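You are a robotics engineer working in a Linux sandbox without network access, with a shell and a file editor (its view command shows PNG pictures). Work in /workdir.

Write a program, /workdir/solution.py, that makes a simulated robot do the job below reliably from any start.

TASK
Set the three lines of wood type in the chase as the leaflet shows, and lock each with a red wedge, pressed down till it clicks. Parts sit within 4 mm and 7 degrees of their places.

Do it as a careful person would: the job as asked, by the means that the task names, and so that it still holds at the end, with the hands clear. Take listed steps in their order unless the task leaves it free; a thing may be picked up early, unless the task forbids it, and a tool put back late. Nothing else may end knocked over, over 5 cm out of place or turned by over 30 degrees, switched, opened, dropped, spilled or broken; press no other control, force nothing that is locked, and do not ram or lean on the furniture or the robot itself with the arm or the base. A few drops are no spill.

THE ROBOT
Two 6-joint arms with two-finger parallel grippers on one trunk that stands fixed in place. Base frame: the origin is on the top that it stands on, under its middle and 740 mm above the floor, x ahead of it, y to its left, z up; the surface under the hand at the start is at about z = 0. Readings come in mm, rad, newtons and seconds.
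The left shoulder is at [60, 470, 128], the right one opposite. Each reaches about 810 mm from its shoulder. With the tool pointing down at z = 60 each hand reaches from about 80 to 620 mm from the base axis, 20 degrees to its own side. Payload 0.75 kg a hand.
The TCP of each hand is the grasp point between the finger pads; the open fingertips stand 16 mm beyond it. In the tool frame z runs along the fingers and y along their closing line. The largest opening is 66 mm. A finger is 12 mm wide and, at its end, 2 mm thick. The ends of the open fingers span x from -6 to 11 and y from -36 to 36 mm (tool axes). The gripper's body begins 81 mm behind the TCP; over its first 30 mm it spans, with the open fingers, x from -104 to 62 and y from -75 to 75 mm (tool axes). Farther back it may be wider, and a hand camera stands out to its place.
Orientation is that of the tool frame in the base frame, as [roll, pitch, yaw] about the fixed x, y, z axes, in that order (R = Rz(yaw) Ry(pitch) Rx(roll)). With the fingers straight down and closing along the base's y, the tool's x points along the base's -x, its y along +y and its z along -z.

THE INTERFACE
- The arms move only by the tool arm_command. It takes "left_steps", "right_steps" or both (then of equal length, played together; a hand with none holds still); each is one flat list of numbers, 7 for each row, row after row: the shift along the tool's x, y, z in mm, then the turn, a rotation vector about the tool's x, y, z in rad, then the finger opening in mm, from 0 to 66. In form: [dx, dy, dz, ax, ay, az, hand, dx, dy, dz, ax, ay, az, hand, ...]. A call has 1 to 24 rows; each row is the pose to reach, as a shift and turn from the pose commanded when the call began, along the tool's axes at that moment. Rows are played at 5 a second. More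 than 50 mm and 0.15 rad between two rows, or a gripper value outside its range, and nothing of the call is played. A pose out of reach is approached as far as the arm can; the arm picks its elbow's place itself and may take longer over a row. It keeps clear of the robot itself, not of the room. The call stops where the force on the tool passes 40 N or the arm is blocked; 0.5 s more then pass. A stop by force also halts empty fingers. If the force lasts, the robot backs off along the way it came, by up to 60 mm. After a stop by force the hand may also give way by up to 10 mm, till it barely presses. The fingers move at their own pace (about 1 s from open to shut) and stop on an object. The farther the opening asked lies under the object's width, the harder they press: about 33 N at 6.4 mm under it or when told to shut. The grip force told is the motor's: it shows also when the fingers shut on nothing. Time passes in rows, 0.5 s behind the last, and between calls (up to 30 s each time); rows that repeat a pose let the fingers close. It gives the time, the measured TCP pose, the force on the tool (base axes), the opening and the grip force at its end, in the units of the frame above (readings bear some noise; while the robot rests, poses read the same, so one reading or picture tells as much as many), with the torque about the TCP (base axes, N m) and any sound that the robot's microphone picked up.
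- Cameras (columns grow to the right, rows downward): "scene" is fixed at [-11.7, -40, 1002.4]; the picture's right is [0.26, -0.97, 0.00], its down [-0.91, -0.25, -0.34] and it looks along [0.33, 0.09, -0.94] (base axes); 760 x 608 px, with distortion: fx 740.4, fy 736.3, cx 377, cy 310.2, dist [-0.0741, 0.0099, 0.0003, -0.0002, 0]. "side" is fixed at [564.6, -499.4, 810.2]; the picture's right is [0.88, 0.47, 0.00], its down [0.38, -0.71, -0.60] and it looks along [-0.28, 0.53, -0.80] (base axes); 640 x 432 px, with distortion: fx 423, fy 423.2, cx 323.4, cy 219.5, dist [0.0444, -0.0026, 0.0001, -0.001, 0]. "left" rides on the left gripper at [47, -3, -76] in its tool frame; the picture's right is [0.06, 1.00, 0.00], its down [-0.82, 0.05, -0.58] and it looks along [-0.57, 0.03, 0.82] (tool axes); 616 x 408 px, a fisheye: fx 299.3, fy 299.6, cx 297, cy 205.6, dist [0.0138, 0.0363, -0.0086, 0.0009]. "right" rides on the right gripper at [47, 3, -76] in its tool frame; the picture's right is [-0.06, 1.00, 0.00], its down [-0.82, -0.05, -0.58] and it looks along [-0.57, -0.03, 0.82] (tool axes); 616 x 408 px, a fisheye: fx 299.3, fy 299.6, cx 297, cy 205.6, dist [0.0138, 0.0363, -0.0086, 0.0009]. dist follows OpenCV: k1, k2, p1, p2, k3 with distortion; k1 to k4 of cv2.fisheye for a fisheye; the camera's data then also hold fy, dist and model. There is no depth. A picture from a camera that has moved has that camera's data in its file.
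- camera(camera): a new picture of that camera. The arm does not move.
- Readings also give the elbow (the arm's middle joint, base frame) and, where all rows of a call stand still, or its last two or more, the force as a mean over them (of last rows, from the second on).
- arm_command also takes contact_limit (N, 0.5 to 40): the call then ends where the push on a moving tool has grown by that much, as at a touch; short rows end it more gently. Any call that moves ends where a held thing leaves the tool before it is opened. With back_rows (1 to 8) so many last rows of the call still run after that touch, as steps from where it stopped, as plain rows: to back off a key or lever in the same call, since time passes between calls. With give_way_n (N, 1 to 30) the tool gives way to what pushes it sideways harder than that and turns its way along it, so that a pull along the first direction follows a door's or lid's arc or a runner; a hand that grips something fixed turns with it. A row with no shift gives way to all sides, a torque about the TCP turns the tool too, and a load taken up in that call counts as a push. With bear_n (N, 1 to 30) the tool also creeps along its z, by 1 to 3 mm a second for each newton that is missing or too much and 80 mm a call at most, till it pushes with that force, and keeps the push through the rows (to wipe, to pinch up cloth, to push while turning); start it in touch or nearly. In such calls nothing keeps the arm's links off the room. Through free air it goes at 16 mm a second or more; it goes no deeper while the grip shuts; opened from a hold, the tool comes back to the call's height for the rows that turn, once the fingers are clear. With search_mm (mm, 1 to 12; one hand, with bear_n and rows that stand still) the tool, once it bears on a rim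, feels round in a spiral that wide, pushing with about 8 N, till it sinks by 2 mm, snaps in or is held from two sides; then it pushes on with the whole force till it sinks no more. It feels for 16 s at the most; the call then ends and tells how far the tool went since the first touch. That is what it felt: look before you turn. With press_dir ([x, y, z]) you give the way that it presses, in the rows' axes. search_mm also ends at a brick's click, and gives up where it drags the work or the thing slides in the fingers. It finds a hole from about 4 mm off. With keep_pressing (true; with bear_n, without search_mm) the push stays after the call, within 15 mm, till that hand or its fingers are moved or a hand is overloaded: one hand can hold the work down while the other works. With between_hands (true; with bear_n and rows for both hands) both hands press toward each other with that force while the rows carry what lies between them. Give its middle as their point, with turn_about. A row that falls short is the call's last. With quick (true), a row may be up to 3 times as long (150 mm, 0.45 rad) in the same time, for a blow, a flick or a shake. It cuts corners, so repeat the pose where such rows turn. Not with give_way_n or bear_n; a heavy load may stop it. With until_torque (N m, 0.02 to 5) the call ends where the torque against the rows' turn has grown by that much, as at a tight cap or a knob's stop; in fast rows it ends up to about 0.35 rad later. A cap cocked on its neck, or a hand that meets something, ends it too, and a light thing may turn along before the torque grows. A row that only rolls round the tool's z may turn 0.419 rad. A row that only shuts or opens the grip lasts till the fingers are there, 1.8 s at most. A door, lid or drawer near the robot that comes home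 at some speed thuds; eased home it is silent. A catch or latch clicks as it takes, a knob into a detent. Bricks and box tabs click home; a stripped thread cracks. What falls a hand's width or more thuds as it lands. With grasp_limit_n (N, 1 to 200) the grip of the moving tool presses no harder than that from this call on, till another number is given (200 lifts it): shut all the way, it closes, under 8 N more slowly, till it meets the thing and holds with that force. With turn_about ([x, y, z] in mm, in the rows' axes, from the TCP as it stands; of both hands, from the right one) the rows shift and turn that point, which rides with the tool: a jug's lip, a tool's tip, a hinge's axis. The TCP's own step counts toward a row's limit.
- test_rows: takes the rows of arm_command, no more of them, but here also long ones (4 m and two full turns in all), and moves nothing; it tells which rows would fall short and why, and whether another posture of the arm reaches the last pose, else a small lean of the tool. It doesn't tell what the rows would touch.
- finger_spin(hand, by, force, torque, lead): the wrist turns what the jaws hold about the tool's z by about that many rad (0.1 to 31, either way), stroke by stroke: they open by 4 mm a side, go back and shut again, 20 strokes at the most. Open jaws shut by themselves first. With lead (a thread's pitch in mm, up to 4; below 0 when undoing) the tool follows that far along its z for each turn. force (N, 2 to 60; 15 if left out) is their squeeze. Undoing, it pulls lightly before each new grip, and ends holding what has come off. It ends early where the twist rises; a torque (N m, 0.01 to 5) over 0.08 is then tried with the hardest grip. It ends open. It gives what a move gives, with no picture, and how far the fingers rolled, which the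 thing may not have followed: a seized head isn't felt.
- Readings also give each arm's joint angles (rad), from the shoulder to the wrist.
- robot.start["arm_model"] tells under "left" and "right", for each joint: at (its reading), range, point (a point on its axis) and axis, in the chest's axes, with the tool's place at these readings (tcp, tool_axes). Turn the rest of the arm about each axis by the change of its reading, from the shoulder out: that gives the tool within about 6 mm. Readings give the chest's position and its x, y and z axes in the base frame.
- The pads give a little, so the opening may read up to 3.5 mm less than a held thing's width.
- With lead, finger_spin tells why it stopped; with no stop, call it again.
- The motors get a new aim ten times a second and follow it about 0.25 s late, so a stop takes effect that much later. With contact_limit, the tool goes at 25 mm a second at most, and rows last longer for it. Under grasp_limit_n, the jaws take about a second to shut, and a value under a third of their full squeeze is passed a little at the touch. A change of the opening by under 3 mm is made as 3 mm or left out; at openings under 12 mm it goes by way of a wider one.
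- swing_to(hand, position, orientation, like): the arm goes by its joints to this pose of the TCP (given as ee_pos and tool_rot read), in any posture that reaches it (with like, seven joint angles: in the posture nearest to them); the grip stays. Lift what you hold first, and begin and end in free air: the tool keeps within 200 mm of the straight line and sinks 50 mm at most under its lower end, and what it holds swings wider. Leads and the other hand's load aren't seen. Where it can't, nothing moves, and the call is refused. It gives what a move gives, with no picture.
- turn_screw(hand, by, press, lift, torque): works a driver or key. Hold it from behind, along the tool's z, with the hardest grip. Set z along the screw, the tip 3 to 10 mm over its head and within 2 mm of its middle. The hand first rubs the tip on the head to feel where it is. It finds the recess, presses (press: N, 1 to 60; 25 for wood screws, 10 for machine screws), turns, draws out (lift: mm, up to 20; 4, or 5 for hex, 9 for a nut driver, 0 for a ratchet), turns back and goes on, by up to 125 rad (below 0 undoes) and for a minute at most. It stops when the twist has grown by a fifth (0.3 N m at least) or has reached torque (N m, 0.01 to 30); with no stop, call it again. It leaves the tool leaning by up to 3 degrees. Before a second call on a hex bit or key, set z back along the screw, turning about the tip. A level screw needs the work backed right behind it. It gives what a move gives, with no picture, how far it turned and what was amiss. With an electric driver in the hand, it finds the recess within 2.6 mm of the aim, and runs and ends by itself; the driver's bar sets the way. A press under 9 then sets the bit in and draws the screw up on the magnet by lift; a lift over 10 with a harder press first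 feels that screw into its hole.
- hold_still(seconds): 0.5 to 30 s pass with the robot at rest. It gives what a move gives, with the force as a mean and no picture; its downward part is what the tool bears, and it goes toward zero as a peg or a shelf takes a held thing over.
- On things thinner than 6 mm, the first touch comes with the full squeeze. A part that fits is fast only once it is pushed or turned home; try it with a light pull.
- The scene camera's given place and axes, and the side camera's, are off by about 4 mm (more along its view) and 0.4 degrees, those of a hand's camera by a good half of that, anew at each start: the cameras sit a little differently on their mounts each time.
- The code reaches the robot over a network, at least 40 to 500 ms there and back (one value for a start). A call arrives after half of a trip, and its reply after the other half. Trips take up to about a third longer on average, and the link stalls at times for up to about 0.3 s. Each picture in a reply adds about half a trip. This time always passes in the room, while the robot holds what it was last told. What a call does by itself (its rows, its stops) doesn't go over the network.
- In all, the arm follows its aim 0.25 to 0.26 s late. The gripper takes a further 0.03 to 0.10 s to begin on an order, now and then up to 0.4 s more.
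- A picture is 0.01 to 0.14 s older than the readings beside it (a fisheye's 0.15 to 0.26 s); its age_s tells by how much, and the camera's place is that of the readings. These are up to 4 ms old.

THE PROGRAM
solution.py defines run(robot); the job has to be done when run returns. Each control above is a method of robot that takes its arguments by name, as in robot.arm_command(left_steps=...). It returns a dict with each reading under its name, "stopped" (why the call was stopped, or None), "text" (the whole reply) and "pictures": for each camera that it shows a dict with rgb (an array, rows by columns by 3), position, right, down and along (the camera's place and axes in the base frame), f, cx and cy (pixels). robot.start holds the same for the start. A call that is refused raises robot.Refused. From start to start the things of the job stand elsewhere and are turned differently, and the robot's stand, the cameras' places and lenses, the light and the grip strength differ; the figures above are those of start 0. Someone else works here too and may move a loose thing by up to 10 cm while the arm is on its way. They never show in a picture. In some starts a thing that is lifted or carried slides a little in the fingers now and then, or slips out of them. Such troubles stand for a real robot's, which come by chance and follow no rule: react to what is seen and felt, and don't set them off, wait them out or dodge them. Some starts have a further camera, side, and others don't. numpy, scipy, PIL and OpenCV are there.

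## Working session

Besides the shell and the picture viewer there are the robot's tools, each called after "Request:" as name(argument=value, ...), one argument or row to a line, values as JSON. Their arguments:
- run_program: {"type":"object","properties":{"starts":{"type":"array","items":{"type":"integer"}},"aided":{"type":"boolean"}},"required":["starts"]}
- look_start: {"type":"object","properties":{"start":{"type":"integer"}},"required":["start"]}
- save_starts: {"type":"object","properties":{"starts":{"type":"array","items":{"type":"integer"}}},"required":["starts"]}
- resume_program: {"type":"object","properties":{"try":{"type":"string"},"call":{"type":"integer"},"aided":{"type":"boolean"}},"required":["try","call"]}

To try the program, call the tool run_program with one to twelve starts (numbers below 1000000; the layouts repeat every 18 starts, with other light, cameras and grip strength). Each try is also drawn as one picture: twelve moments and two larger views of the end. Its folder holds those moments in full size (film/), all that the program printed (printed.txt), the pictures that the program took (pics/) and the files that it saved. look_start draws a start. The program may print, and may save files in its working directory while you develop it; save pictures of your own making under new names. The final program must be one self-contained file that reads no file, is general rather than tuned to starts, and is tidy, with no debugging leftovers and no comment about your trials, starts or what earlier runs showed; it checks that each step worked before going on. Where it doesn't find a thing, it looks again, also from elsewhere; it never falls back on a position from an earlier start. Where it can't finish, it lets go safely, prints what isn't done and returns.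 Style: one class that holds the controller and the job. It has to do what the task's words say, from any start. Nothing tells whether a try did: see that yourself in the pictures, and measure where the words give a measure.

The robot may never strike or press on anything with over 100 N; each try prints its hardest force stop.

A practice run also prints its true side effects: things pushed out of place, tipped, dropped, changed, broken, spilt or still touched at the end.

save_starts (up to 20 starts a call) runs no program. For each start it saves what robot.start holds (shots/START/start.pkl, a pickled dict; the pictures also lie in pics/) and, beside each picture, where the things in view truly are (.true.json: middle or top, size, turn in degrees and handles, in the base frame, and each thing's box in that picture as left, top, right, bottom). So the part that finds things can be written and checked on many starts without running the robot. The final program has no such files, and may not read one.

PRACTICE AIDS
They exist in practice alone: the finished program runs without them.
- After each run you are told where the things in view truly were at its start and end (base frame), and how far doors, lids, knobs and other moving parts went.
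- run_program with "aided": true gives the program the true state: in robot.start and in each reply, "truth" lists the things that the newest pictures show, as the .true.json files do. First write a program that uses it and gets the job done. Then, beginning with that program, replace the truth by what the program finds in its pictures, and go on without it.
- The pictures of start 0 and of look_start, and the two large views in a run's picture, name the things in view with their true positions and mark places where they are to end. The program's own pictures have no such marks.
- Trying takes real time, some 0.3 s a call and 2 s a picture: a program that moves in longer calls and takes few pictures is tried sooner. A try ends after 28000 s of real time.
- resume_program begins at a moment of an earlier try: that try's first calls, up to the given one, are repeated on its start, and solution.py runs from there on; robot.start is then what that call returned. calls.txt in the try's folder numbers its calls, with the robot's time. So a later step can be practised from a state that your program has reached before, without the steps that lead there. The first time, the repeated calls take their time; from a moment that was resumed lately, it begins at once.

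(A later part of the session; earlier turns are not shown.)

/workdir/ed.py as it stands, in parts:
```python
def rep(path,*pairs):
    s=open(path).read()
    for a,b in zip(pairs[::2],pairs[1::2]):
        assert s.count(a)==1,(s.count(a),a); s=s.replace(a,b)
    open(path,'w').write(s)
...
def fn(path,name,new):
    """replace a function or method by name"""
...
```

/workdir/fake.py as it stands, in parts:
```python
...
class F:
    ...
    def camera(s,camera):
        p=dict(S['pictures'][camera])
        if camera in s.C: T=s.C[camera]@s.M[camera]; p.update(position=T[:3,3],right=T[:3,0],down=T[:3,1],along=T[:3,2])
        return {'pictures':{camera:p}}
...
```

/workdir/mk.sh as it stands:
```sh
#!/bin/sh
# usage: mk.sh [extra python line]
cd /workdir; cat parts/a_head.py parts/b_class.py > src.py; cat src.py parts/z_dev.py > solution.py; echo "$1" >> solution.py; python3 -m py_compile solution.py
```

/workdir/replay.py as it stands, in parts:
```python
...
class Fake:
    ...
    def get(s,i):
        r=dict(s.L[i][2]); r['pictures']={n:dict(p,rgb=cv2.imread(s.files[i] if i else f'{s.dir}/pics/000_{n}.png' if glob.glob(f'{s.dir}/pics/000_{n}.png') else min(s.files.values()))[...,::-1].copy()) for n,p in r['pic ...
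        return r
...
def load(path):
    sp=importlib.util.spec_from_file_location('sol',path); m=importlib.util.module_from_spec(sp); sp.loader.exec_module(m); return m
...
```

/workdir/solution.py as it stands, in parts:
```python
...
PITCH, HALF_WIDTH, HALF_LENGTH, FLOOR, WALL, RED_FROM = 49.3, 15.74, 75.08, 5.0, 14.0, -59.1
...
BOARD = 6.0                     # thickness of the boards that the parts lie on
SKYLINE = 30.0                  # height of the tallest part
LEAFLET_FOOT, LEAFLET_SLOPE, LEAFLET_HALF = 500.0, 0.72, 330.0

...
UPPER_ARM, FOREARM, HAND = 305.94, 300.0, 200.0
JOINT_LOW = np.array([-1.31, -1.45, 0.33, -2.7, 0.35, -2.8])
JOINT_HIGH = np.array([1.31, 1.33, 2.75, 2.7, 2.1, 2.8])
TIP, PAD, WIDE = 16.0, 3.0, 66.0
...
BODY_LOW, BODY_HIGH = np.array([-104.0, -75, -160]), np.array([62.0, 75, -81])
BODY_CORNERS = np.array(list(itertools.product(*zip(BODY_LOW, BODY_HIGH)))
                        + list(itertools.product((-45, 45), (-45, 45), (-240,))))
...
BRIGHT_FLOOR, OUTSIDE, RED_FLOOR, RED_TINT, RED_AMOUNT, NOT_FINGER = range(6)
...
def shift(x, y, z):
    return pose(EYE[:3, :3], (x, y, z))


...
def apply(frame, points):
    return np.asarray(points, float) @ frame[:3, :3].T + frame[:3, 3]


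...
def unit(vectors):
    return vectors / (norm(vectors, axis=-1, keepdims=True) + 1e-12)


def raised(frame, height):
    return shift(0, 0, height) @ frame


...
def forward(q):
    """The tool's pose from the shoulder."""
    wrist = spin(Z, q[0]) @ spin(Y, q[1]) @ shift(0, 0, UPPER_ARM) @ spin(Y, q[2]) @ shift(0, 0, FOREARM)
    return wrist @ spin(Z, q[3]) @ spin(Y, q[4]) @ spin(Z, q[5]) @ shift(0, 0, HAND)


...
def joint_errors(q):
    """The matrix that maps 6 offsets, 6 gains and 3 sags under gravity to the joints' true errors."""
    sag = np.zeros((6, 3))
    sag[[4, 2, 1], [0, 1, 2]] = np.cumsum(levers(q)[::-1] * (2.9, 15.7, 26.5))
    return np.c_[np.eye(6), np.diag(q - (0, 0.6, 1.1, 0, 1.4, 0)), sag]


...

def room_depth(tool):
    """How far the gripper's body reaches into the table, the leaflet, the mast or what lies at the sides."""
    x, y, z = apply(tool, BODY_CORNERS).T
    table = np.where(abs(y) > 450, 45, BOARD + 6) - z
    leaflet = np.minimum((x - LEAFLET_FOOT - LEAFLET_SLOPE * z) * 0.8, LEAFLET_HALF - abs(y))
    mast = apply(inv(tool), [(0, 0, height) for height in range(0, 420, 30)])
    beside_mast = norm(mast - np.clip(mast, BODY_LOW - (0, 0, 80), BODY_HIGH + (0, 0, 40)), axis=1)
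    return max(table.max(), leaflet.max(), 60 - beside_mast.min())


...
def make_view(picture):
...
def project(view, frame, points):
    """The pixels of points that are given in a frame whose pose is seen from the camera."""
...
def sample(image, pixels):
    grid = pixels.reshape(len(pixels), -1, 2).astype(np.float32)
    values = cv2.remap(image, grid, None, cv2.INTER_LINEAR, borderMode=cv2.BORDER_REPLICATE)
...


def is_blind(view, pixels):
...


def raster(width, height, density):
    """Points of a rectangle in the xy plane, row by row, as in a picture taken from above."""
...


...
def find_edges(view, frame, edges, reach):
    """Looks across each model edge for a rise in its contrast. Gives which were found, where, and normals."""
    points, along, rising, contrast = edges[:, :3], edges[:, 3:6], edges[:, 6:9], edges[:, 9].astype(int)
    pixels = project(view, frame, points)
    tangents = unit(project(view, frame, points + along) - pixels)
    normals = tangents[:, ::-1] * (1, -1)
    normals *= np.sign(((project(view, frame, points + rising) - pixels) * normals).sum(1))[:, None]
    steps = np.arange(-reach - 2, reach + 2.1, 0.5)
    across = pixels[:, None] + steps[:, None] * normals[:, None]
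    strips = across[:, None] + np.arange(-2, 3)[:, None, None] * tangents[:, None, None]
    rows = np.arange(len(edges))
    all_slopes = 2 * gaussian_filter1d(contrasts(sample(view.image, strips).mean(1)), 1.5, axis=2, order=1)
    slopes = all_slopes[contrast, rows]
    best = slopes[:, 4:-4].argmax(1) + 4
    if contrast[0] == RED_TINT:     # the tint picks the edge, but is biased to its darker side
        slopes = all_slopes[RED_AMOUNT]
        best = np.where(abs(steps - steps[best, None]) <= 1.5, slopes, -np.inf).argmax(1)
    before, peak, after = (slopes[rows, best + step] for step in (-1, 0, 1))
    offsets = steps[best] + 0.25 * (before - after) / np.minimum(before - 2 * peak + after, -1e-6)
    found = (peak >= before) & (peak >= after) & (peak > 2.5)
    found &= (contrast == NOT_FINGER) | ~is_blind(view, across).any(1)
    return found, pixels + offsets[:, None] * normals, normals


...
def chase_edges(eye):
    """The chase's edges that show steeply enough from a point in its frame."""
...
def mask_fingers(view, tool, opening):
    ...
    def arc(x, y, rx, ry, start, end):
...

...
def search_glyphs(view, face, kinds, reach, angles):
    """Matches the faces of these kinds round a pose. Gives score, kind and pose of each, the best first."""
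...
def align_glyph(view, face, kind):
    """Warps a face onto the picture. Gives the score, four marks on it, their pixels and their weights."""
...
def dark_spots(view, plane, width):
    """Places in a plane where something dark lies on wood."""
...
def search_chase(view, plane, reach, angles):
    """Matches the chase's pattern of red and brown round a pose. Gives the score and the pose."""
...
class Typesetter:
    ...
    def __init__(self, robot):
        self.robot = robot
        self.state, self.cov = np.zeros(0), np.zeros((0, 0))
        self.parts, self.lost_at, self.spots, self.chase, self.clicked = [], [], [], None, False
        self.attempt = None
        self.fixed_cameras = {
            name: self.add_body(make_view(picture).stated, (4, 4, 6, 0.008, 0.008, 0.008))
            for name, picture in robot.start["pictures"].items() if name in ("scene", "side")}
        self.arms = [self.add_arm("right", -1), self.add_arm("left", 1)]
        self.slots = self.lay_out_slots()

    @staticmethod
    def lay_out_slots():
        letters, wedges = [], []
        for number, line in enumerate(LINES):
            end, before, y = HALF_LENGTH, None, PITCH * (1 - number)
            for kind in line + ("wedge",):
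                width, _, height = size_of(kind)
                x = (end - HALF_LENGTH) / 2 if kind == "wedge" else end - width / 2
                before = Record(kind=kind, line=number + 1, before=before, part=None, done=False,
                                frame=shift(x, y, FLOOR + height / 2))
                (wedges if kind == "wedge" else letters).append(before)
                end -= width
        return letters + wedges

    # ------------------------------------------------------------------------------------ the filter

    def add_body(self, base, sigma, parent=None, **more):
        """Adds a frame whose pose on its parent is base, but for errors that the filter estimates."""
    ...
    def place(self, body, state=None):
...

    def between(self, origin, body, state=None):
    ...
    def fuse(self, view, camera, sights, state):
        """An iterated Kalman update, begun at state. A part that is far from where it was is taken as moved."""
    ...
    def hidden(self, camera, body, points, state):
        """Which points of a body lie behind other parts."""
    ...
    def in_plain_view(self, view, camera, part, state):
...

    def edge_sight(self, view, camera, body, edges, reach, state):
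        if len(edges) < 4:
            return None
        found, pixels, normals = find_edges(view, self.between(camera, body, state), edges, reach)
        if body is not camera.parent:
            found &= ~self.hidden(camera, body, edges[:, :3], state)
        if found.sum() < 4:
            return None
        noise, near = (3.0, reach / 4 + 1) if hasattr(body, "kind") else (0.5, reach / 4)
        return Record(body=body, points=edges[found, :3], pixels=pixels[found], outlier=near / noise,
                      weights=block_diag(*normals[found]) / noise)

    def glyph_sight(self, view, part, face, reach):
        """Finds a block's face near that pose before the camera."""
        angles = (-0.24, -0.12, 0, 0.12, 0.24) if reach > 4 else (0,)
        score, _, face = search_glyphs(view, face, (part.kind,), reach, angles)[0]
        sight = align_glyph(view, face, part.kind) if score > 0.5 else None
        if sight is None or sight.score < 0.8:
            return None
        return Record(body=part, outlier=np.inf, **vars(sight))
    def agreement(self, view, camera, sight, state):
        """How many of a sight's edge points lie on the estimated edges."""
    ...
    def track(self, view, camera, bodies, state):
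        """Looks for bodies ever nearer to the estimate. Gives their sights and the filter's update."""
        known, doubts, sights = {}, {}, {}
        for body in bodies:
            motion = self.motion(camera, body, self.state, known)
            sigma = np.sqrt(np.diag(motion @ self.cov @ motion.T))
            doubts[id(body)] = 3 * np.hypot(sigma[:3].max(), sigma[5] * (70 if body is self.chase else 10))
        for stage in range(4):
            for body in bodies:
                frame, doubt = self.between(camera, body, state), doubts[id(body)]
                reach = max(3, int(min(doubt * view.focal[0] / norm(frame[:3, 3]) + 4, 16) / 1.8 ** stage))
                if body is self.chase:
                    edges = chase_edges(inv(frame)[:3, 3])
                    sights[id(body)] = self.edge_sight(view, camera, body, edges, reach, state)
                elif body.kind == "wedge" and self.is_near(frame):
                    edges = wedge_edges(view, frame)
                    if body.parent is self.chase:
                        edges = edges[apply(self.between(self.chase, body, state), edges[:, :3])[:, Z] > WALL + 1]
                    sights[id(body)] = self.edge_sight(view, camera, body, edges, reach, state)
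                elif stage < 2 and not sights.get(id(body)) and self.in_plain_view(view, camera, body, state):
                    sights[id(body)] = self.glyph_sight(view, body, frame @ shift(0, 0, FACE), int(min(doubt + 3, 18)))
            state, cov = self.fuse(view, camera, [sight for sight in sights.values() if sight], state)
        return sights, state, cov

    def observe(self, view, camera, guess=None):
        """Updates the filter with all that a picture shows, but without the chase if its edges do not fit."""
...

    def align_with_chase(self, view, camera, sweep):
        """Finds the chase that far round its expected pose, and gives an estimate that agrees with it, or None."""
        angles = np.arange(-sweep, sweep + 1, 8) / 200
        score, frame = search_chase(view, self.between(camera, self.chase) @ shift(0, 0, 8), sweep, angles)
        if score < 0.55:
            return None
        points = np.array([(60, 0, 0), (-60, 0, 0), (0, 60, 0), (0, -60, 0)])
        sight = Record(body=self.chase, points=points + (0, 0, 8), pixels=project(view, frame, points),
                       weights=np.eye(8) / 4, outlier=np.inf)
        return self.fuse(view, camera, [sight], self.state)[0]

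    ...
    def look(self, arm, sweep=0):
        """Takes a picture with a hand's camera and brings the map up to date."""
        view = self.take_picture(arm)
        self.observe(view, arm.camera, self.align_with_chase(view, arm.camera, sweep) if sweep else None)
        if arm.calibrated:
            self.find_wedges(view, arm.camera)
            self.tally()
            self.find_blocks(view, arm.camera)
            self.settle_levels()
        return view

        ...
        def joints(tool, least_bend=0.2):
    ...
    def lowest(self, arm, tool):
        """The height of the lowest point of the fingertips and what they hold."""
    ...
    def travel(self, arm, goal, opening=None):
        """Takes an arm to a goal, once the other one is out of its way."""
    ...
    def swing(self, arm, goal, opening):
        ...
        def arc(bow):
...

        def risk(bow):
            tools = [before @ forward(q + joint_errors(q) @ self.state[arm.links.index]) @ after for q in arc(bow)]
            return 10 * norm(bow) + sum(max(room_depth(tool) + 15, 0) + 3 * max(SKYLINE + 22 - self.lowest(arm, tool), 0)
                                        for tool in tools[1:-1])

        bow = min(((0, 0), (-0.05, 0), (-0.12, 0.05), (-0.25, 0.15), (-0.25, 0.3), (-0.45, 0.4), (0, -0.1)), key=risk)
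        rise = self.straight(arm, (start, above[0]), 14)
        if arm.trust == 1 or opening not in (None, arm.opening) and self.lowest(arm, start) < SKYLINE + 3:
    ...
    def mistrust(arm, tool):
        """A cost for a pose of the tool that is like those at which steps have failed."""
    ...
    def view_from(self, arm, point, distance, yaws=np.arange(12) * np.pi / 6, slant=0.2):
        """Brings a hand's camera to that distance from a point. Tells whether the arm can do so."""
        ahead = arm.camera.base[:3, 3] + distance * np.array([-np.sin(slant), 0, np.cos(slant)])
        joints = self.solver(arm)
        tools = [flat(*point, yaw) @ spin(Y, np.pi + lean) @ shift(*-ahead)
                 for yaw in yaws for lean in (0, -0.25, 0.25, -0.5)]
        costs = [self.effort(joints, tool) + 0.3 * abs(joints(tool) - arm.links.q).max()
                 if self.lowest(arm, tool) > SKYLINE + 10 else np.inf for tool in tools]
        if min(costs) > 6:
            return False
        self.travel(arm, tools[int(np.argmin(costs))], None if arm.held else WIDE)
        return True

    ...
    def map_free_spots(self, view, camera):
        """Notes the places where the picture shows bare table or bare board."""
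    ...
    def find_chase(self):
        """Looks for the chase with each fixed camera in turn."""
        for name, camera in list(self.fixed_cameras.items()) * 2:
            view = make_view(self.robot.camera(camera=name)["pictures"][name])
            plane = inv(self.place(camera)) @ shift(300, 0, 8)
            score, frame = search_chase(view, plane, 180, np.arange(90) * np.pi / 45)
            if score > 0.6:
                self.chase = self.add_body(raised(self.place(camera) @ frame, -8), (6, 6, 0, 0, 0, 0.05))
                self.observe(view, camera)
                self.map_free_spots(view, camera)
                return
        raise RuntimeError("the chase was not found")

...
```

View /workdir/tmp/a.png

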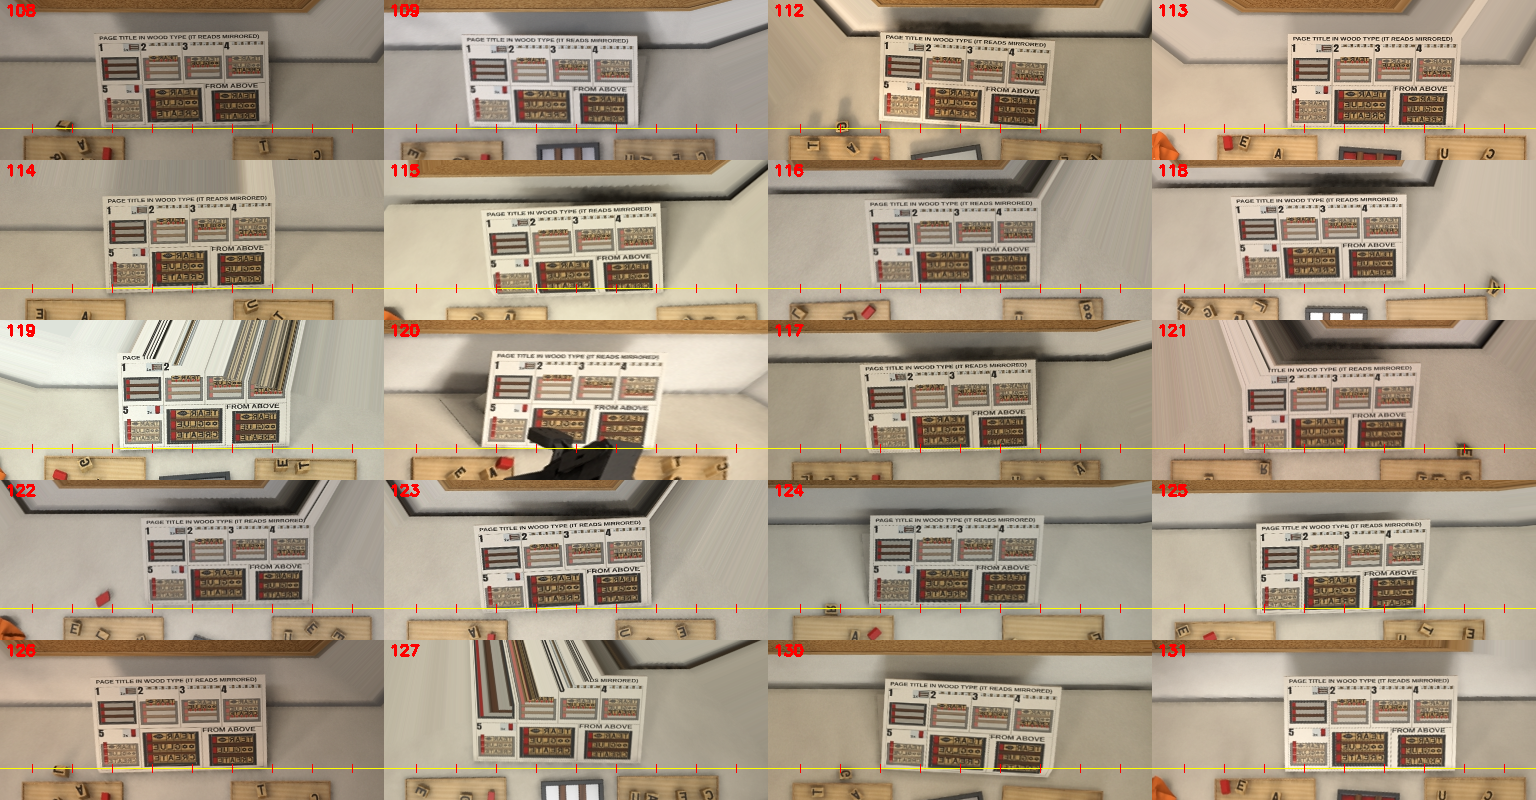

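```bash
cd /workdir; cat ed.py
cat > tmp/e1.py <<'E'
from ed import *
rep(A,'LEAFLET_FOOT, LEAFLET_SLOPE, LEAFLET_HALF = 500.0, 0.72, 330.0',
 'LEAFLET_FOOT, LEAFLET_SLOPE, LEAFLET_HALF = 500.0, 0.72, 235.0\nTABLE_HALF = 590.0              # a wall may stand just beyond')
fn(A,'room_depth','''def room_depth(tool, q, leaflet_y):
    """How far the gripper's body or the upper arm reaches into the table, the leaflet, the mast or the sides."""
    x, y, z = apply(tool, BODY_CORNERS).T
    table = np.where(abs(y) > 450, 45, BOARD + 6) - z
    leaflet = np.minimum((x - LEAFLET_FOOT - LEAFLET_SLOPE * z) * 0.8, LEAFLET_HALF - abs(y - leaflet_y))
    mast = apply(inv(tool), [(0, 0, height) for height in range(0, 420, 30)])
    beside_mast = norm(mast - np.clip(mast, BODY_LOW - (0, 0, 80), BODY_HIGH + (0, 0, 40)), axis=1)
    elbow_out = UPPER_ARM * np.sin(0.2 - q[1]) * abs(np.sin(q[0]))
    return max(table.max(), leaflet.max(), 60 - beside_mast.min(), abs(y).max() - TABLE_HALF, elbow_out - 75)
''')
rep(A,'''    """Looks across each model edge for a rise in its contrast. Gives which were found, where, and normals."""''',
'''    """Looks across model edges for a rise in contrast. Gives which are in view, which found, where, and normals."""''',
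'''    found = (peak >= before) & (peak >= after) & (peak > 2.5)
    found &= (contrast == NOT_FINGER) | ~is_blind(view, across).any(1)
    return found, pixels + offsets[:, None] * normals, normals''',
'''    in_view = (contrast == NOT_FINGER) | ~is_blind(view, across).any(1)
    found = in_view & (peak >= before) & (peak >= after) & (peak > 2.5)
    return in_view, found, pixels + offsets[:, None] * normals, normals''')
open(A,'a').write('''

def search_leaflet(view, camera):
    """The y of the leaflet's middle: that of the stretch of its slope which shows the most print."""
    y, z = np.meshgrid(np.arange(-440.0, 440, 2), np.arange(30.0, 130, 2))
    pixels = project(view, inv(camera), np.stack([LEAFLET_FOOT + 12 + LEAFLET_SLOPE * z, y, z], -1))
    light = np.log(sample(view.image, pixels).sum(2) + 30)
    detail = abs(cv2.GaussianBlur(light, (0, 0), 0.7) - cv2.GaussianBlur(light, (0, 0), 3))
    return y[0, np.convolve(np.minimum(detail, 0.1).mean(0), np.ones(205), "same").argmax()]
''')
fn(B,'edge_sight','''    def edge_sight(self, view, camera, body, edges, reach, state):
        if body is not camera.parent:
            edges = edges[~self.hidden(camera, body, edges[:, :3], state)]
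        if len(edges) < 4:
            return None
        in_view, found, pixels, normals = find_edges(view, self.between(camera, body, state), edges, reach)
        if found.sum() < 4:
            return None
        noise, near = (3.0, reach / 4 + 1) if hasattr(body, "kind") else (0.5, reach / 4)
        return Record(body=body, points=edges[found, :3], pixels=pixels[found], outlier=near / noise,
                      weights=block_diag(*normals[found]) / noise, sought=in_view.sum())

    def bare_edges(self, camera, state):
        """The chase's edges beside which a camera sees the floor or the table, and not a part."""
        eye = self.between(self.chase, camera, state)[:3, 3]
        edges = chase_edges(eye)
        rays = edges[:, :3] + 2.5 * edges[:, 6:9] - eye
        return edges[~self.hidden(camera, self.chase, eye + rays * (FLOOR - eye[Z]) / rays[:, Z:], state)]
''')
rep(B,'''                    edges = chase_edges(inv(frame)[:3, 3])
                    sights[id(body)] = self.edge_sight(view, camera, body, edges, reach, state)''',
'''                    sights[id(body)] = self.edge_sight(view, camera, body, self.bare_edges(camera, state), reach, state)''')
fn(B,'observe','''    def observe(self, view, camera, guesses=()):
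        """Updates the filter with all that a picture shows, but without the chase if its edges do not fit."""
        def support(trial):
            edges = trial[0][id(self.chase)]
            fitting = self.agreement(view, camera, edges, trial[1])
            return fitting / edges.sought if fitting >= 18 else 0

        parts = [part for part in self.parts if part.tracked]
        trial = max((self.track(view, camera, parts + [self.chase], guess) for guess in (self.state, *guesses)),
                    key=support)
        self.chase.sighted = support(trial) > 0.6
        if not self.chase.sighted and trial[0][id(self.chase)]:
            trial = self.track(view, camera, parts, self.state)
        sights, self.state, self.cov = trial
        for part in self.parts:
            sight = sights.get(id(part))
            part.sighted = self.agreement(view, camera, sight, self.state) >= 8 if part.kind == "wedge" else bool(sight)
            part.expected = self.in_plain_view(view, camera, part, self.state)
''')
fn(B,'align_with_chase','''    def guess_chase(self, view, camera, sweep):
        """Estimates that put the chase where its pattern shows within that sweep, or a line beside that."""
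        angles = np.arange(-sweep, sweep + 1, 8) / 200
        frame = search_chase(view, self.between(camera, self.chase) @ shift(0, 0, 8), sweep, angles)[1]
        points = np.array([(60, 0, 8), (-60, 0, 8), (0, 60, 8), (0, -60, 8)])
        for line in (0, -1, 1):
            sight = Record(body=self.chase, points=points, pixels=project(view, frame, points + (0, line * PITCH, -8)),
                           weights=np.eye(8) / 2, outlier=np.inf)
            yield self.fuse(view, camera, [sight], self.state)[0]
''')
rep(B,'self.align_with_chase(view, arm.camera, sweep) if sweep else None)','self.guess_chase(view, arm.camera, sweep) if sweep else ())',
'''    @staticmethod
    def is_in_work_area(point):
        return 60 < point[X] < (LEAFLET_FOOT + 25 if abs(point[Y]) < LEAFLET_HALF else 620) and abs(point[Y]) < 580''',
'''    def is_in_work_area(self, point):
        far = LEAFLET_FOOT + 15 if abs(point[Y] - self.leaflet_y) < LEAFLET_HALF + 15 else 640
        return 60 < point[X] < far and abs(point[Y]) < TABLE_HALF''',
'''        self.attempt = None
        self.fixed''','''        self.attempt, self.leaflet_y, self.searches = None, 0.0, 0
        self.fixed''',
'''        def risk(bow):
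            tools = [before @ forward(q + joint_errors(q) @ self.state[arm.links.index]) @ after for q in arc(bow)]
            return 10 * norm(bow) + sum(max(room_depth(tool) + 15, 0) + 3 * max(SKYLINE + 22 - self.lowest(arm, tool), 0)
                                        for tool in tools[1:-1])

        bow = min(((0, 0), (-0.05, 0), (-0.12, 0.05), (-0.25, 0.15), (-0.25, 0.3), (-0.45, 0.4), (0, -0.1)), key=risk)
''','''        def risk(q):
            tool = before @ forward(q + joint_errors(q) @ self.state[arm.links.index]) @ after
            return max(room_depth(tool, q, self.leaflet_y) + 15, 0) + 3 * max(SKYLINE + 22 - self.lowest(arm, tool), 0)

        bow = min(((0, 0), (-0.05, 0), (-0.12, 0.05), (-0.25, 0.15), (-0.25, 0.3), (-0.45, 0.4), (0, -0.1), (0.15, -0.3)),
                  key=lambda bow: 10 * norm(bow) + sum(map(risk, arc(bow)[1:-1])))
''',
'''    @staticmethod
    def effort(joints, tool, rise=0):
        """How awkward a pose of the tool is; infinite where it, or the pose that far above it, is out of reach."""
        margins = np.array([np.minimum(q - JOINT_LOW, JOINT_HIGH - q) for q in (joints(tool), joints(raised(tool, rise)))])
        if margins.min() < 0:
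            return np.inf
        lean = np.arccos(np.clip(-tool[Z, Z], -1, 1))
        return (4 * lean ** 2 + 0.5 * max(-tool[Z, X], 0) + 0.5 * np.square(np.maximum(1 - margins.min(0) / 0.25, 0)).sum()
                + 0.2 * max(room_depth(tool) + 6, 0))
''','''    def effort(self, joints, tool, rise=0):
        """How awkward a pose of the tool is; infinite where it, or the pose that far above it, is out of reach."""
        postures = np.array([joints(tool), joints(raised(tool, rise))])
        margins = np.minimum(postures - JOINT_LOW, JOINT_HIGH - postures).min(0)
        depth = room_depth(tool, postures[1], self.leaflet_y) if margins.min() > 0 else np.inf
        if depth > 25:
            return np.inf
        lean = np.arccos(np.clip(-tool[Z, Z], -1, 1))
        return (4 * lean ** 2 + 0.5 * max(-tool[Z, X], 0) + 0.5 * np.square(np.maximum(1 - margins / 0.25, 0)).sum()
                + 0.2 * max(depth + 6, 0))
''',
'''        costs = [self.effort(joints, tool) + 0.3 * abs(joints(tool) - arm.links.q).max()
                 if self.lowest(arm, tool) > SKYLINE + 10 else np.inf for tool in tools]
        if min(costs) > 6:
            return False
        self.travel(arm, tools[int(np.argmin(costs))], None if arm.held else WIDE)
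        return True''',
'''        costs = [self.effort(joints, tool) + 0.3 * abs(joints(tool) - arm.links.q).max() + 2 * self.mistrust(arm, tool)
                 if self.lowest(arm, tool) > SKYLINE + 10 else np.inf for tool in tools]
        if min(costs) > 4.5:
            return False
        tool, attempt = tools[int(np.argmin(costs))], self.attempt
        self.attempt = arm, tool
        self.travel(arm, tool, None if arm.held else WIDE)
        self.attempt = attempt
        return True''',
'''                self.map_free_spots(view, camera)
''','''                self.map_free_spots(view, camera)
                self.leaflet_y = search_leaflet(view, self.place(camera))
''')
E
PYTHONPATH=. python3 tmp/e1.py; ./mk.sh; python3 - <<'E'
import pickle,numpy as np,cv2,glob
from replay import load,Fake
m=load('/workdir/solution.py'); out=[]
for d in sorted(glob.glob('runs/01[345]*')):
    f=Fake(d.split('/')[-1]); n=[i for i,l in enumerate(f.L) if l[0]=='camera' and l[1]['camera']=='scene'][0]
    v=m.make_view(f.get(n)['pictures']['scene']); s=f.start['pictures'].get('side')
    out.append((d[-3:],m.search_leaflet(v,v.stated), s and m.search_leaflet(m.make_view(s),m.make_view(s).stated)))
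print([(a,int(b),c and int(c)) for a,b,c in out])
E
```

```text
def rep(path,*pairs):
    s=open(path).read()
    for a,b in zip(pairs[::2],pairs[1::2]):
        assert s.count(a)==1,(s.count(a),a); s=s.replace(a,b)
    open(path,'w').write(s)
A='/workdir/parts/a_head.py'; B='/workdir/parts/b_class.py'; D='/workdir/parts/z_dev.py'
def fn(path,name,new):
    """replace a function or method by name"""
    import re
    L=open(path).read().split('\n'); i=next(k for k,l in enumerate(L) if re.match(r'\s*def %s\('%name,l)); ind=len(L[i])-len(L[i].lstrip()); j=i+1
    while j<len(L) and (not L[j].strip() or len(L[j])-len(L[j].lstrip())>ind): j+=1
    while not L[j-1].strip(): j-=1
    if L[i-1].strip().startswith('@'): i-=1
    L[i:j]=new.strip('\n').split('\n') if new.strip() else []
    if not new.strip():
        while i<len(L) and not L[i].strip(): del L[i]
    open(path,'w').write('\n'.join(L))
[('108', 28, 30), ('109', 66, 52), ('112', -4, -22), ('113', -60, -48), ('114', 14, 8), ('115', 6, -8), ('116', 20, 26), ('118', 64, 74), ('119', -24, -32), ('120', 26, 44), ('117', 30, 22), ('121', 46, -64), ('122', -84, -90), ('123', 34, 24), ('124', 28, 26), ('125', 12, 12), ('126', 36, 12), ('127', 52, 2), ('130', -12, 8), ('131', -58, -66)]
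```

```bash
cd /workdir; cat > rc.py <<'E'
"""recall of block detection on logged survey looks"""
import sys,pickle,numpy as np,glob,cv2,time,collections
from numpy.linalg import inv,norm
from replay import Fake,load
m=load('/workdir/solution.py'); np.set_printoptions(precision=2,suppress=True,linewidth=200)
def read(view,face,reach):
    ms=m.search_glyphs(view,face,m.GLYPHS,reach,np.arange(36)*np.pi/18)[:3]
    ms=[(m.align_glyph(view,F,k).score,k,F) for s,k,F in ms if s>.6]
    return max(ms,key=lambda x:x[0],default=(0,None,None))
R=collections.defaultdict(list); T=collections.Counter(); FP=[]
for fn in sorted(glob.glob('tmp/looks/*.pkl'))[int(sys.argv[1])::2]:
    run=fn.split('/')[-1][:-4]; f=Fake(run); LL=pickle.load(open(fn,'rb'))
    S=[L for L in LL if L['n']<78 and L['eye'][2,3]>200 and L['parts']]
    known=[(p['kind'],S[-1]['eye']@p['F']) for p in S[-1]['parts'] if p['kind']!='wedge']
    for L in S:
        eye=L['eye']; v=m.make_view(f.get(L['n'])['pictures'][L['arm']]); m.mask_fingers(v,L['tool'],L['width'])
        plane=m.shift(eye[0,3],eye[1,3],27.75); sp=m.apply(plane,m.dark_spots(v,inv(eye)@plane,2.8*(eye[2,3]-plane[2,3])))
        sp=[s for s in sp if m.unit(eye[:3,3]-s)[2]>.62 and 60<s[0]<515]
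        for k,F in known:
            c=inv(eye)@F; face=c@m.shift(0,0,m.FACE)
            if norm(c[:3,3])>330 or -m.unit(face[:3,3])@face[:3,2]<.66 or m.is_blind(v,m.project(v,face,m.raster(22,30,.2).reshape(-1,3))).any(): continue
            near=[s for s in sp if norm(s[:2]-F[:2,3])<22]
            for reach in (8,13):
                t=time.time(); rs=[read(v,inv(eye)@m.shift(*s),reach) for s in near]; T[reach]+=time.time()-t
                sc=max([s for s,kk,_ in rs if kk==k],default=0); R[k,reach].append(sc)
                FP+=[(run,L['n'],k,kk,round(s,2),reach) for s,kk,G in rs if kk!=k and s>.84 and norm((eye@G)[:2,3]-F[:2,3])<15]
for k in m.GLYPHS: print(k,len(R[k,8]),[ (np.array(R[k,r])>.84).mean().round(2) for r in (8,13)], np.percentile(R[k,13],(5,25,50)))
print(T,FP)
E
python3 rc.py 0 > tmp/r0.log & python3 rc.py 1 > tmp/r1.log; wait; cat tmp/r0.log tmp/r1.log
```

```text
T 40 [np.float64(0.9), np.float64(0.92)] [0.   0.95 0.97]
E 81 [np.float64(0.95), np.float64(0.95)] [0.91 0.94 0.95]
A 41 [np.float64(0.98), np.float64(0.98)] [0.9  0.93 0.95]
R 45 [np.float64(0.93), np.float64(0.93)] [0.18 0.96 0.96]
G 24 [np.float64(0.92), np.float64(0.92)] [0.14 0.95 0.95]
L 23 [np.float64(0.65), np.float64(0.83)] [0.   0.94 0.96]
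U 22 [np.float64(0.86), np.float64(0.95)] [0.95 0.96 0.96]
C 25 [np.float64(0.92), np.float64(1.0)] [0.94 0.95 0.96]
F 30 [np.float64(0.77), np.float64(0.83)] [0.   0.92 0.96]
P 21 [np.float64(0.9), np.float64(1.0)] [0.95 0.96 0.97]
leaf 17 [np.float64(1.0), np.float64(1.0)] [0.94 0.94 0.96]
flower 24 [np.float64(1.0), np.float64(1.0)] [0.93 0.93 0.96]
Counter({8: 97.82832431793213, 13: 55.710700273513794}) [('014_start119', 31, 'R', 'P', np.float64(0.86), 13), ('015_start122', 60, 'R', 'P', np.float64(0.85), 13)]
T 46 [np.float64(0.91), np.float64(0.93)] [0.23 0.95 0.96]
E 81 [np.float64(0.94), np.float64(0.96)] [0.91 0.94 0.95]
A 42 [np.float64(1.0), np.float64(1.0)] [0.89 0.92 0.95]
R 39 [np.float64(0.97), np.float64(0.97)] [0.91 0.94 0.96]
G 24 [np.float64(1.0), np.float64(1.0)] [0.94 0.95 0.95]
L 33 [np.float64(0.48), np.float64(0.58)] [0.   0.   0.94]
U 19 [np.float64(0.68), np.float64(0.79)] [0.   0.95 0.96]
C 27 [np.float64(0.96), np.float64(0.96)] [0.95 0.96 0.96]
F 30 [np.float64(0.77), np.float64(0.8)] [0.   0.91 0.94]
P 20 [np.float64(0.9), np.float64(0.95)] [0.9  0.96 0.97]
leaf 16 [np.float64(1.0), np.float64(1.0)] [0.88 0.93 0.96]
flower 21 [np.float64(1.0), np.float64(1.0)] [0.93 0.95 0.96]
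Counter({8: 94.2300808429718, 13: 53.9075710773468}) [('014_start118', 33, 'R', 'P', np.float64(0.86), 13), ('015_start131', 32, 'R', 'P', np.float64(0.87), 13)]
```

```bash
cd /workdir; sed -e "s/for reach in (8,13):/for reach in (13,):/" -e "s/                FP+=/                if sc<.84: print(run[-3:],L['n'],k,'spots',[(s[:2]-F[:2,3]).round() for s in near],'true',[round(x[0],2) for x in m.search_glyphs(v,face,(k,),4,(0,))],round(m.align_glyph(v,m.search_glyphs(v,face,(k,),4,(0,))[0][2],k).score,2),[[(kk,round(s,2),round(norm((eye@G)[:2,3]-F[:2,3]))) for s,kk,G in m.search_glyphs(v,inv(eye)@m.shift(*s),m.GLYPHS,13,np.arange(36)*np.pi\/18)[:3]] for s in near])\n                FP+=/" -e '/^for k in m.GLYPHS/d' rc.py > rc2.py; python3 rc2.py 0 > tmp/r0.log & python3 rc2.py 1 > tmp/r1.log; wait; cat tmp/r0.log tmp/r1.log | sed 's/array//g; s/np.float64//g' | cut -c1-200 | sort -k3,3 | head -70
```

```text
117 32 A spots [([-0., -1.])] true [0.95] 0.0 [[('A', 0.94, 0), ('L', 0.71, 7), ('T', 0.64, 5)]]
124 33 C spots [([  3., -20.])] true [0.97] 0.98 [[('L', 0.69, 15), ('T', 0.67, 25), ('A', 0.6, 21)]]
116 30 E spots [([  9., -18.])] true [0.98] 0.98 [[('T', 0.71, 26), ('A', 0.7, 29), ('F', 0.65, 31)]]
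116 66 E spots [([-3., 19.])] true [0.96] 0.93 [[('T', 0.71, 27), ('L', 0.7, 32), ('A', 0.69, 28)]]
118 51 E spots [] true [0.93] 0.97 []
121 30 E spots [([ -2., -17.])] true [0.93] 0.96 [[('leaf', 0.69, 24), ('T', 0.67, 23), ('A', 0.67, 24)]]
124 33 E spots [([ -6., -19.])] true [0.94] 0.96 [[('T', 0.69, 21), ('L', 0.68, 17), ('P', 0.65, 8)]]
125 35 E spots [([ -0., -15.])] true [0.97] 0.98 [[('F', 0.69, 8), ('T', 0.68, 22), ('A', 0.67, 24)]]
125 55 E spots [([ -9., -14.])] true [0.94] 0.93 [[('leaf', 0.77, 24), ('A', 0.68, 23), ('T', 0.67, 21)]]
116 54 F spots [([ -8., -18.])] true [0.97] 0.96 [[('T', 0.71, 28), ('leaf', 0.69, 28), ('L', 0.66, 23)]]
116 56 F spots [([ -3., -19.])] true [0.95] 0.97 [[('T', 0.72, 6), ('L', 0.67, 11), ('A', 0.66, 27)]]
118 57 F spots [([ -2., -17.])] true [0.96] 0.97 [[('leaf', 0.82, 26), ('T', 0.72, 6), ('A', 0.69, 26)]]
118 59 F spots [([  1., -20.])] true [0.96] 0.97 [[('leaf', 0.75, 28), ('A', 0.67, 26), ('L', 0.64, 11)]]
120 57 F spots [([ -4., -18.])] true [0.94] 0.95 [[('T', 0.72, 6), ('A', 0.67, 25), ('L', 0.66, 12)]]
120 59 F spots [([  8., -19.])] true [0.94] 0.96 [[('T', 0.74, 6), ('A', 0.68, 26), ('L', 0.66, 12)]]
124 56 F spots [([ 0., 18.]), ([ -6., -18.])] true [0.91] 0.91 [[('A', 0.66, 18), ('L', 0.65, 8), ('P', 0.63, 36)], [('T', 0.72, 24), ('L', 0.69, 22), ('leaf', 0.66, 24)]]
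124 58 F spots [([ 7., 17.]), ([ -1., -19.])] true [0.94] 0.93 [[('L', 0.7, 7), ('F', 0.65, 2), ('T', 0.61, 4)], [('leaf', 0.76, 26), ('T', 0.72, 6), ('A', 0.71, 25)]]
125 55 F spots [([-10., -19.])] true [0.94] 0.94 [[('leaf', 0.72, 27), ('T', 0.71, 25), ('A', 0.7, 28)]]
125 57 F spots [([ -4., -19.])] true [0.96] 0.96 [[('leaf', 0.72, 25), ('T', 0.69, 24), ('A', 0.69, 27)]]
125 59 F spots [([ -1., -22.]), ([-9., 18.])] true [0.94] 0.97 [[('leaf', 0.7, 28), ('A', 0.7, 28), ('T', 0.69, 27)], [('leaf', 0.69, 21), ('F', 0.68, 23), ('L', 0.66, 23)]]
116 58 G spots [] true [0.94] 0.96 []
122 68 G spots [] true [0.95] 0.96 []
115 19 L spots [([  1., -14.])] true [0.13] 0.0 [[('L', 0.73, 23), ('P', 0.64, 9), ('leaf', 0.64, 13)]]
115 19 L spots [([-6.,  2.])] true [0.3] 0.0 [[('L', 0.87, 13), ('T', 0.78, 14), ('A', 0.65, 9)]]
115 39 L spots [([ 3., -4.])] true [0.3] 0.0 [[('L', 0.72, 12), ('P', 0.66, 6), ('F', 0.61, 4)]]
115 53 L spots [([ -1., -20.])] true [0.49] 0.0 [[('L', 0.7, 16), ('F', 0.62, 31), ('A', 0.59, 27)]]
115 53 L spots [([10.,  6.])] true [0.67] 0.62 [[('L', 0.72, 19), ('P', 0.67, 16), ('leaf', 0.61, 16)]]
115 55 L spots [] true [0.45] 0.54 []
115 57 L spots [] true [0.43] 0.58 []
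115 63 L spots [] true [0.67] 0.61 []
115 67 L spots [([-4.,  7.])] true [0.63] 0.58 [[('L', 0.65, 4), ('F', 0.58, 12), ('P', 0.52, 15)]]
118 21 L spots [] true [0.38] 0.0 []
118 23 L spots [([-21.,   7.])] true [0.29] 0.0 [[('T', 0.75, 20), ('P', 0.71, 37), ('L', 0.7, 33)]]
118 31 L spots [([13., -4.])] true [0.51] 0.66 [[('L', 0.72, 12), ('F', 0.66, 21), ('A', 0.64, 19)]]
118 35 L spots [([-7.,  0.])] true [0.62] 0.0 [[('A', 0.67, 17), ('L', 0.65, 15), ('T', 0.64, 13)]]
118 57 L spots [([-11., -15.])] true [0.95] 0.94 [[('A', 0.7, 26), ('T', 0.66, 9), ('F', 0.64, 28)]]
119 17 L spots [] true [0.4] 0.0 []
119 19 L spots [] true [0.73] 0.62 []
119 33 L spots [] true [0.24] 0.0 []
122 66 L spots [([ 3., 19.])] true [0.98] 0.96 [[('T', 0.71, 11), ('C', 0.68, 2), ('A', 0.67, 25)]]
131 32 P spots [([ -7., -11.])] true [0.77] 0.97 [[('T', 0.74, 22), ('leaf', 0.7, 21), ('L', 0.69, 9)]]
116 34 R spots [([  2., -21.])] true [0.95] 0.97 [[('T', 0.69, 25), ('A', 0.67, 27), ('P', 0.66, 7)]]
118 33 R spots [([ -1., -17.])] true [0.95] 0.97 [[('P', 0.76, 3), ('T', 0.7, 23), ('A', 0.69, 25)]]
122 33 R spots [([ -5., -20.])] true [0.71] 0.0 [[('T', 0.71, 27), ('L', 0.67, 21), ('F', 0.63, 32)]]
122 58 R spots [([ -3., -16.])] true [0.95] 0.97 [[('A', 0.73, 24), ('leaf', 0.71, 3), ('T', 0.71, 21)]]
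118 29 T spots [] true [0.97] 0.97 []
118 59 T spots [([  4., -18.])] true [0.98] 0.99 [[('L', 0.86, 6), ('T', 0.69, 23), ('A', 0.64, 24)]]
119 65 T spots [([  8., -20.])] true [0.97] 0.98 [[('L', 0.72, 12), ('T', 0.68, 14), ('A', 0.63, 6)]]
121 64 T spots [([ 3., 15.])] true [0.98] 0.98 [[('L', 0.82, 6), ('T', 0.69, 19), ('A', 0.66, 21)]]
122 35 T spots [([-17.,  -7.])] true [0.97] 0.96 [[('A', 0.72, 25), ('T', 0.63, 11), ('L', 0.62, 9)]]
125 31 T spots [] true [0.95] 0.97 []
118 33 U spots [] true [0.96] 0.97 []
121 32 U spots [] true [0.97] 0.96 []
121 34 U spots [] true [0.96] 0.96 []
122 29 U spots [([ -6., -10.])] true [0.76] 0.97 [[('T', 0.75, 3), ('A', 0.69, 20), ('L', 0.66, 24)]]
131 30 U spots [([-11., -11.])] true [0.52] 0.96 [[('T', 0.74, 6), ('P', 0.68, 10), ('leaf', 0.68, 23)]]
Counter({13: 53.73056483268738}) [('014_start118', 33, 'R', 'P', (0.86), 13), ('015_start131', 32, 'R', 'P', (0.87), 13)]
Counter({13: 50.9149808883667}) [('014_start119', 31, 'R', 'P', (0.86), 13), ('015_start122', 60, 'R', 'P', (0.85), 13)]
```

```bash
cd /workdir; sed -i -e "s/for reach in (8,13):/for reach in (13,19):/" -e "s/for r in (8,13)/for r in (13,19)/; s/len(R\[k,8\])/len(R[k,13])/; s/R\[k,13\],(5/R[k,19],(5/" -e "s/<22\]/<26]/" -e "s/^            near=/            if m.search_glyphs(v,face,(k,),6,(0,))[0][0]<.85: continue\n            near=/" -e "s/for s,kk,_ in rs if kk==k\]/for s,kk,G in rs if kk==k and norm((eye@G)[:2,3]-F[:2,3])<10]/" rc.py;  python3 rc.py 0 > tmp/r0.log & python3 rc.py 1 > tmp/r1.log; wait; paste tmp/r0.log tmp/r1.log | sed 's/array//g; s/np.float64//g' | cut -c1-400
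```

```text
T 40 [(0.92), (0.98)] [0.94 0.96 0.97]	T 46 [(0.93), (1.0)] [0.94 0.95 0.97]
E 80 [(0.95), (1.0)] [0.92 0.94 0.96]	E 81 [(0.96), (1.0)] [0.92 0.94 0.95]
A 41 [(0.98), (0.98)] [0.9  0.93 0.95]	A 42 [(1.0), (1.0)] [0.89 0.92 0.95]
R 44 [(0.95), (1.0)] [0.95 0.96 0.96]	R 38 [(0.97), (1.0)] [0.93 0.95 0.96]
G 24 [(0.92), (0.96)] [0.94 0.95 0.95]	G 24 [(1.0), (1.0)] [0.94 0.95 0.95]
L 20 [(0.95), (1.0)] [0.94 0.95 0.97]	L 20 [(0.95), (1.0)] [0.94 0.95 0.96]
U 21 [(0.95), (1.0)] [0.95 0.96 0.96]	U 19 [(0.79), (0.89)] [0.   0.96 0.96]
C 25 [(1.0), (1.0)] [0.94 0.95 0.96]	C 27 [(0.96), (1.0)] [0.95 0.96 0.96]
F 30 [(0.83), (1.0)] [0.92 0.94 0.96]	F 30 [(0.8), (1.0)] [0.91 0.93 0.95]
P 21 [(1.0), (1.0)] [0.95 0.96 0.97]	P 20 [(0.95), (1.0)] [0.95 0.96 0.97]
leaf 17 [(1.0), (1.0)] [0.94 0.94 0.96]	leaf 15 [(1.0), (1.0)] [0.91 0.93 0.96]
flower 23 [(1.0), (1.0)] [0.93 0.93 0.96]	flower 21 [(1.0), (1.0)] [0.93 0.95 0.96]
Counter({13: 62.744763135910034, 19: 53.73002552986145}) [('014_start119', 31, 'R', 'P', (0.86), 13), ('015_start117', 32, 'R', 'P', (0.89), 19), ('015_start122', 35, 'R', 'P', (0.84), 19), ('015_start122', 60, 'R', 'P', (0.85), 13), ('015_start125', 35, 'R', 'P', (0.87), 19)]	Counter({13: 61.744245290756226, 19: 53.64063858985901}) [('014_start118', 33, 'R', 'P', (0.86), 13), ('015_start131', 32,
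```

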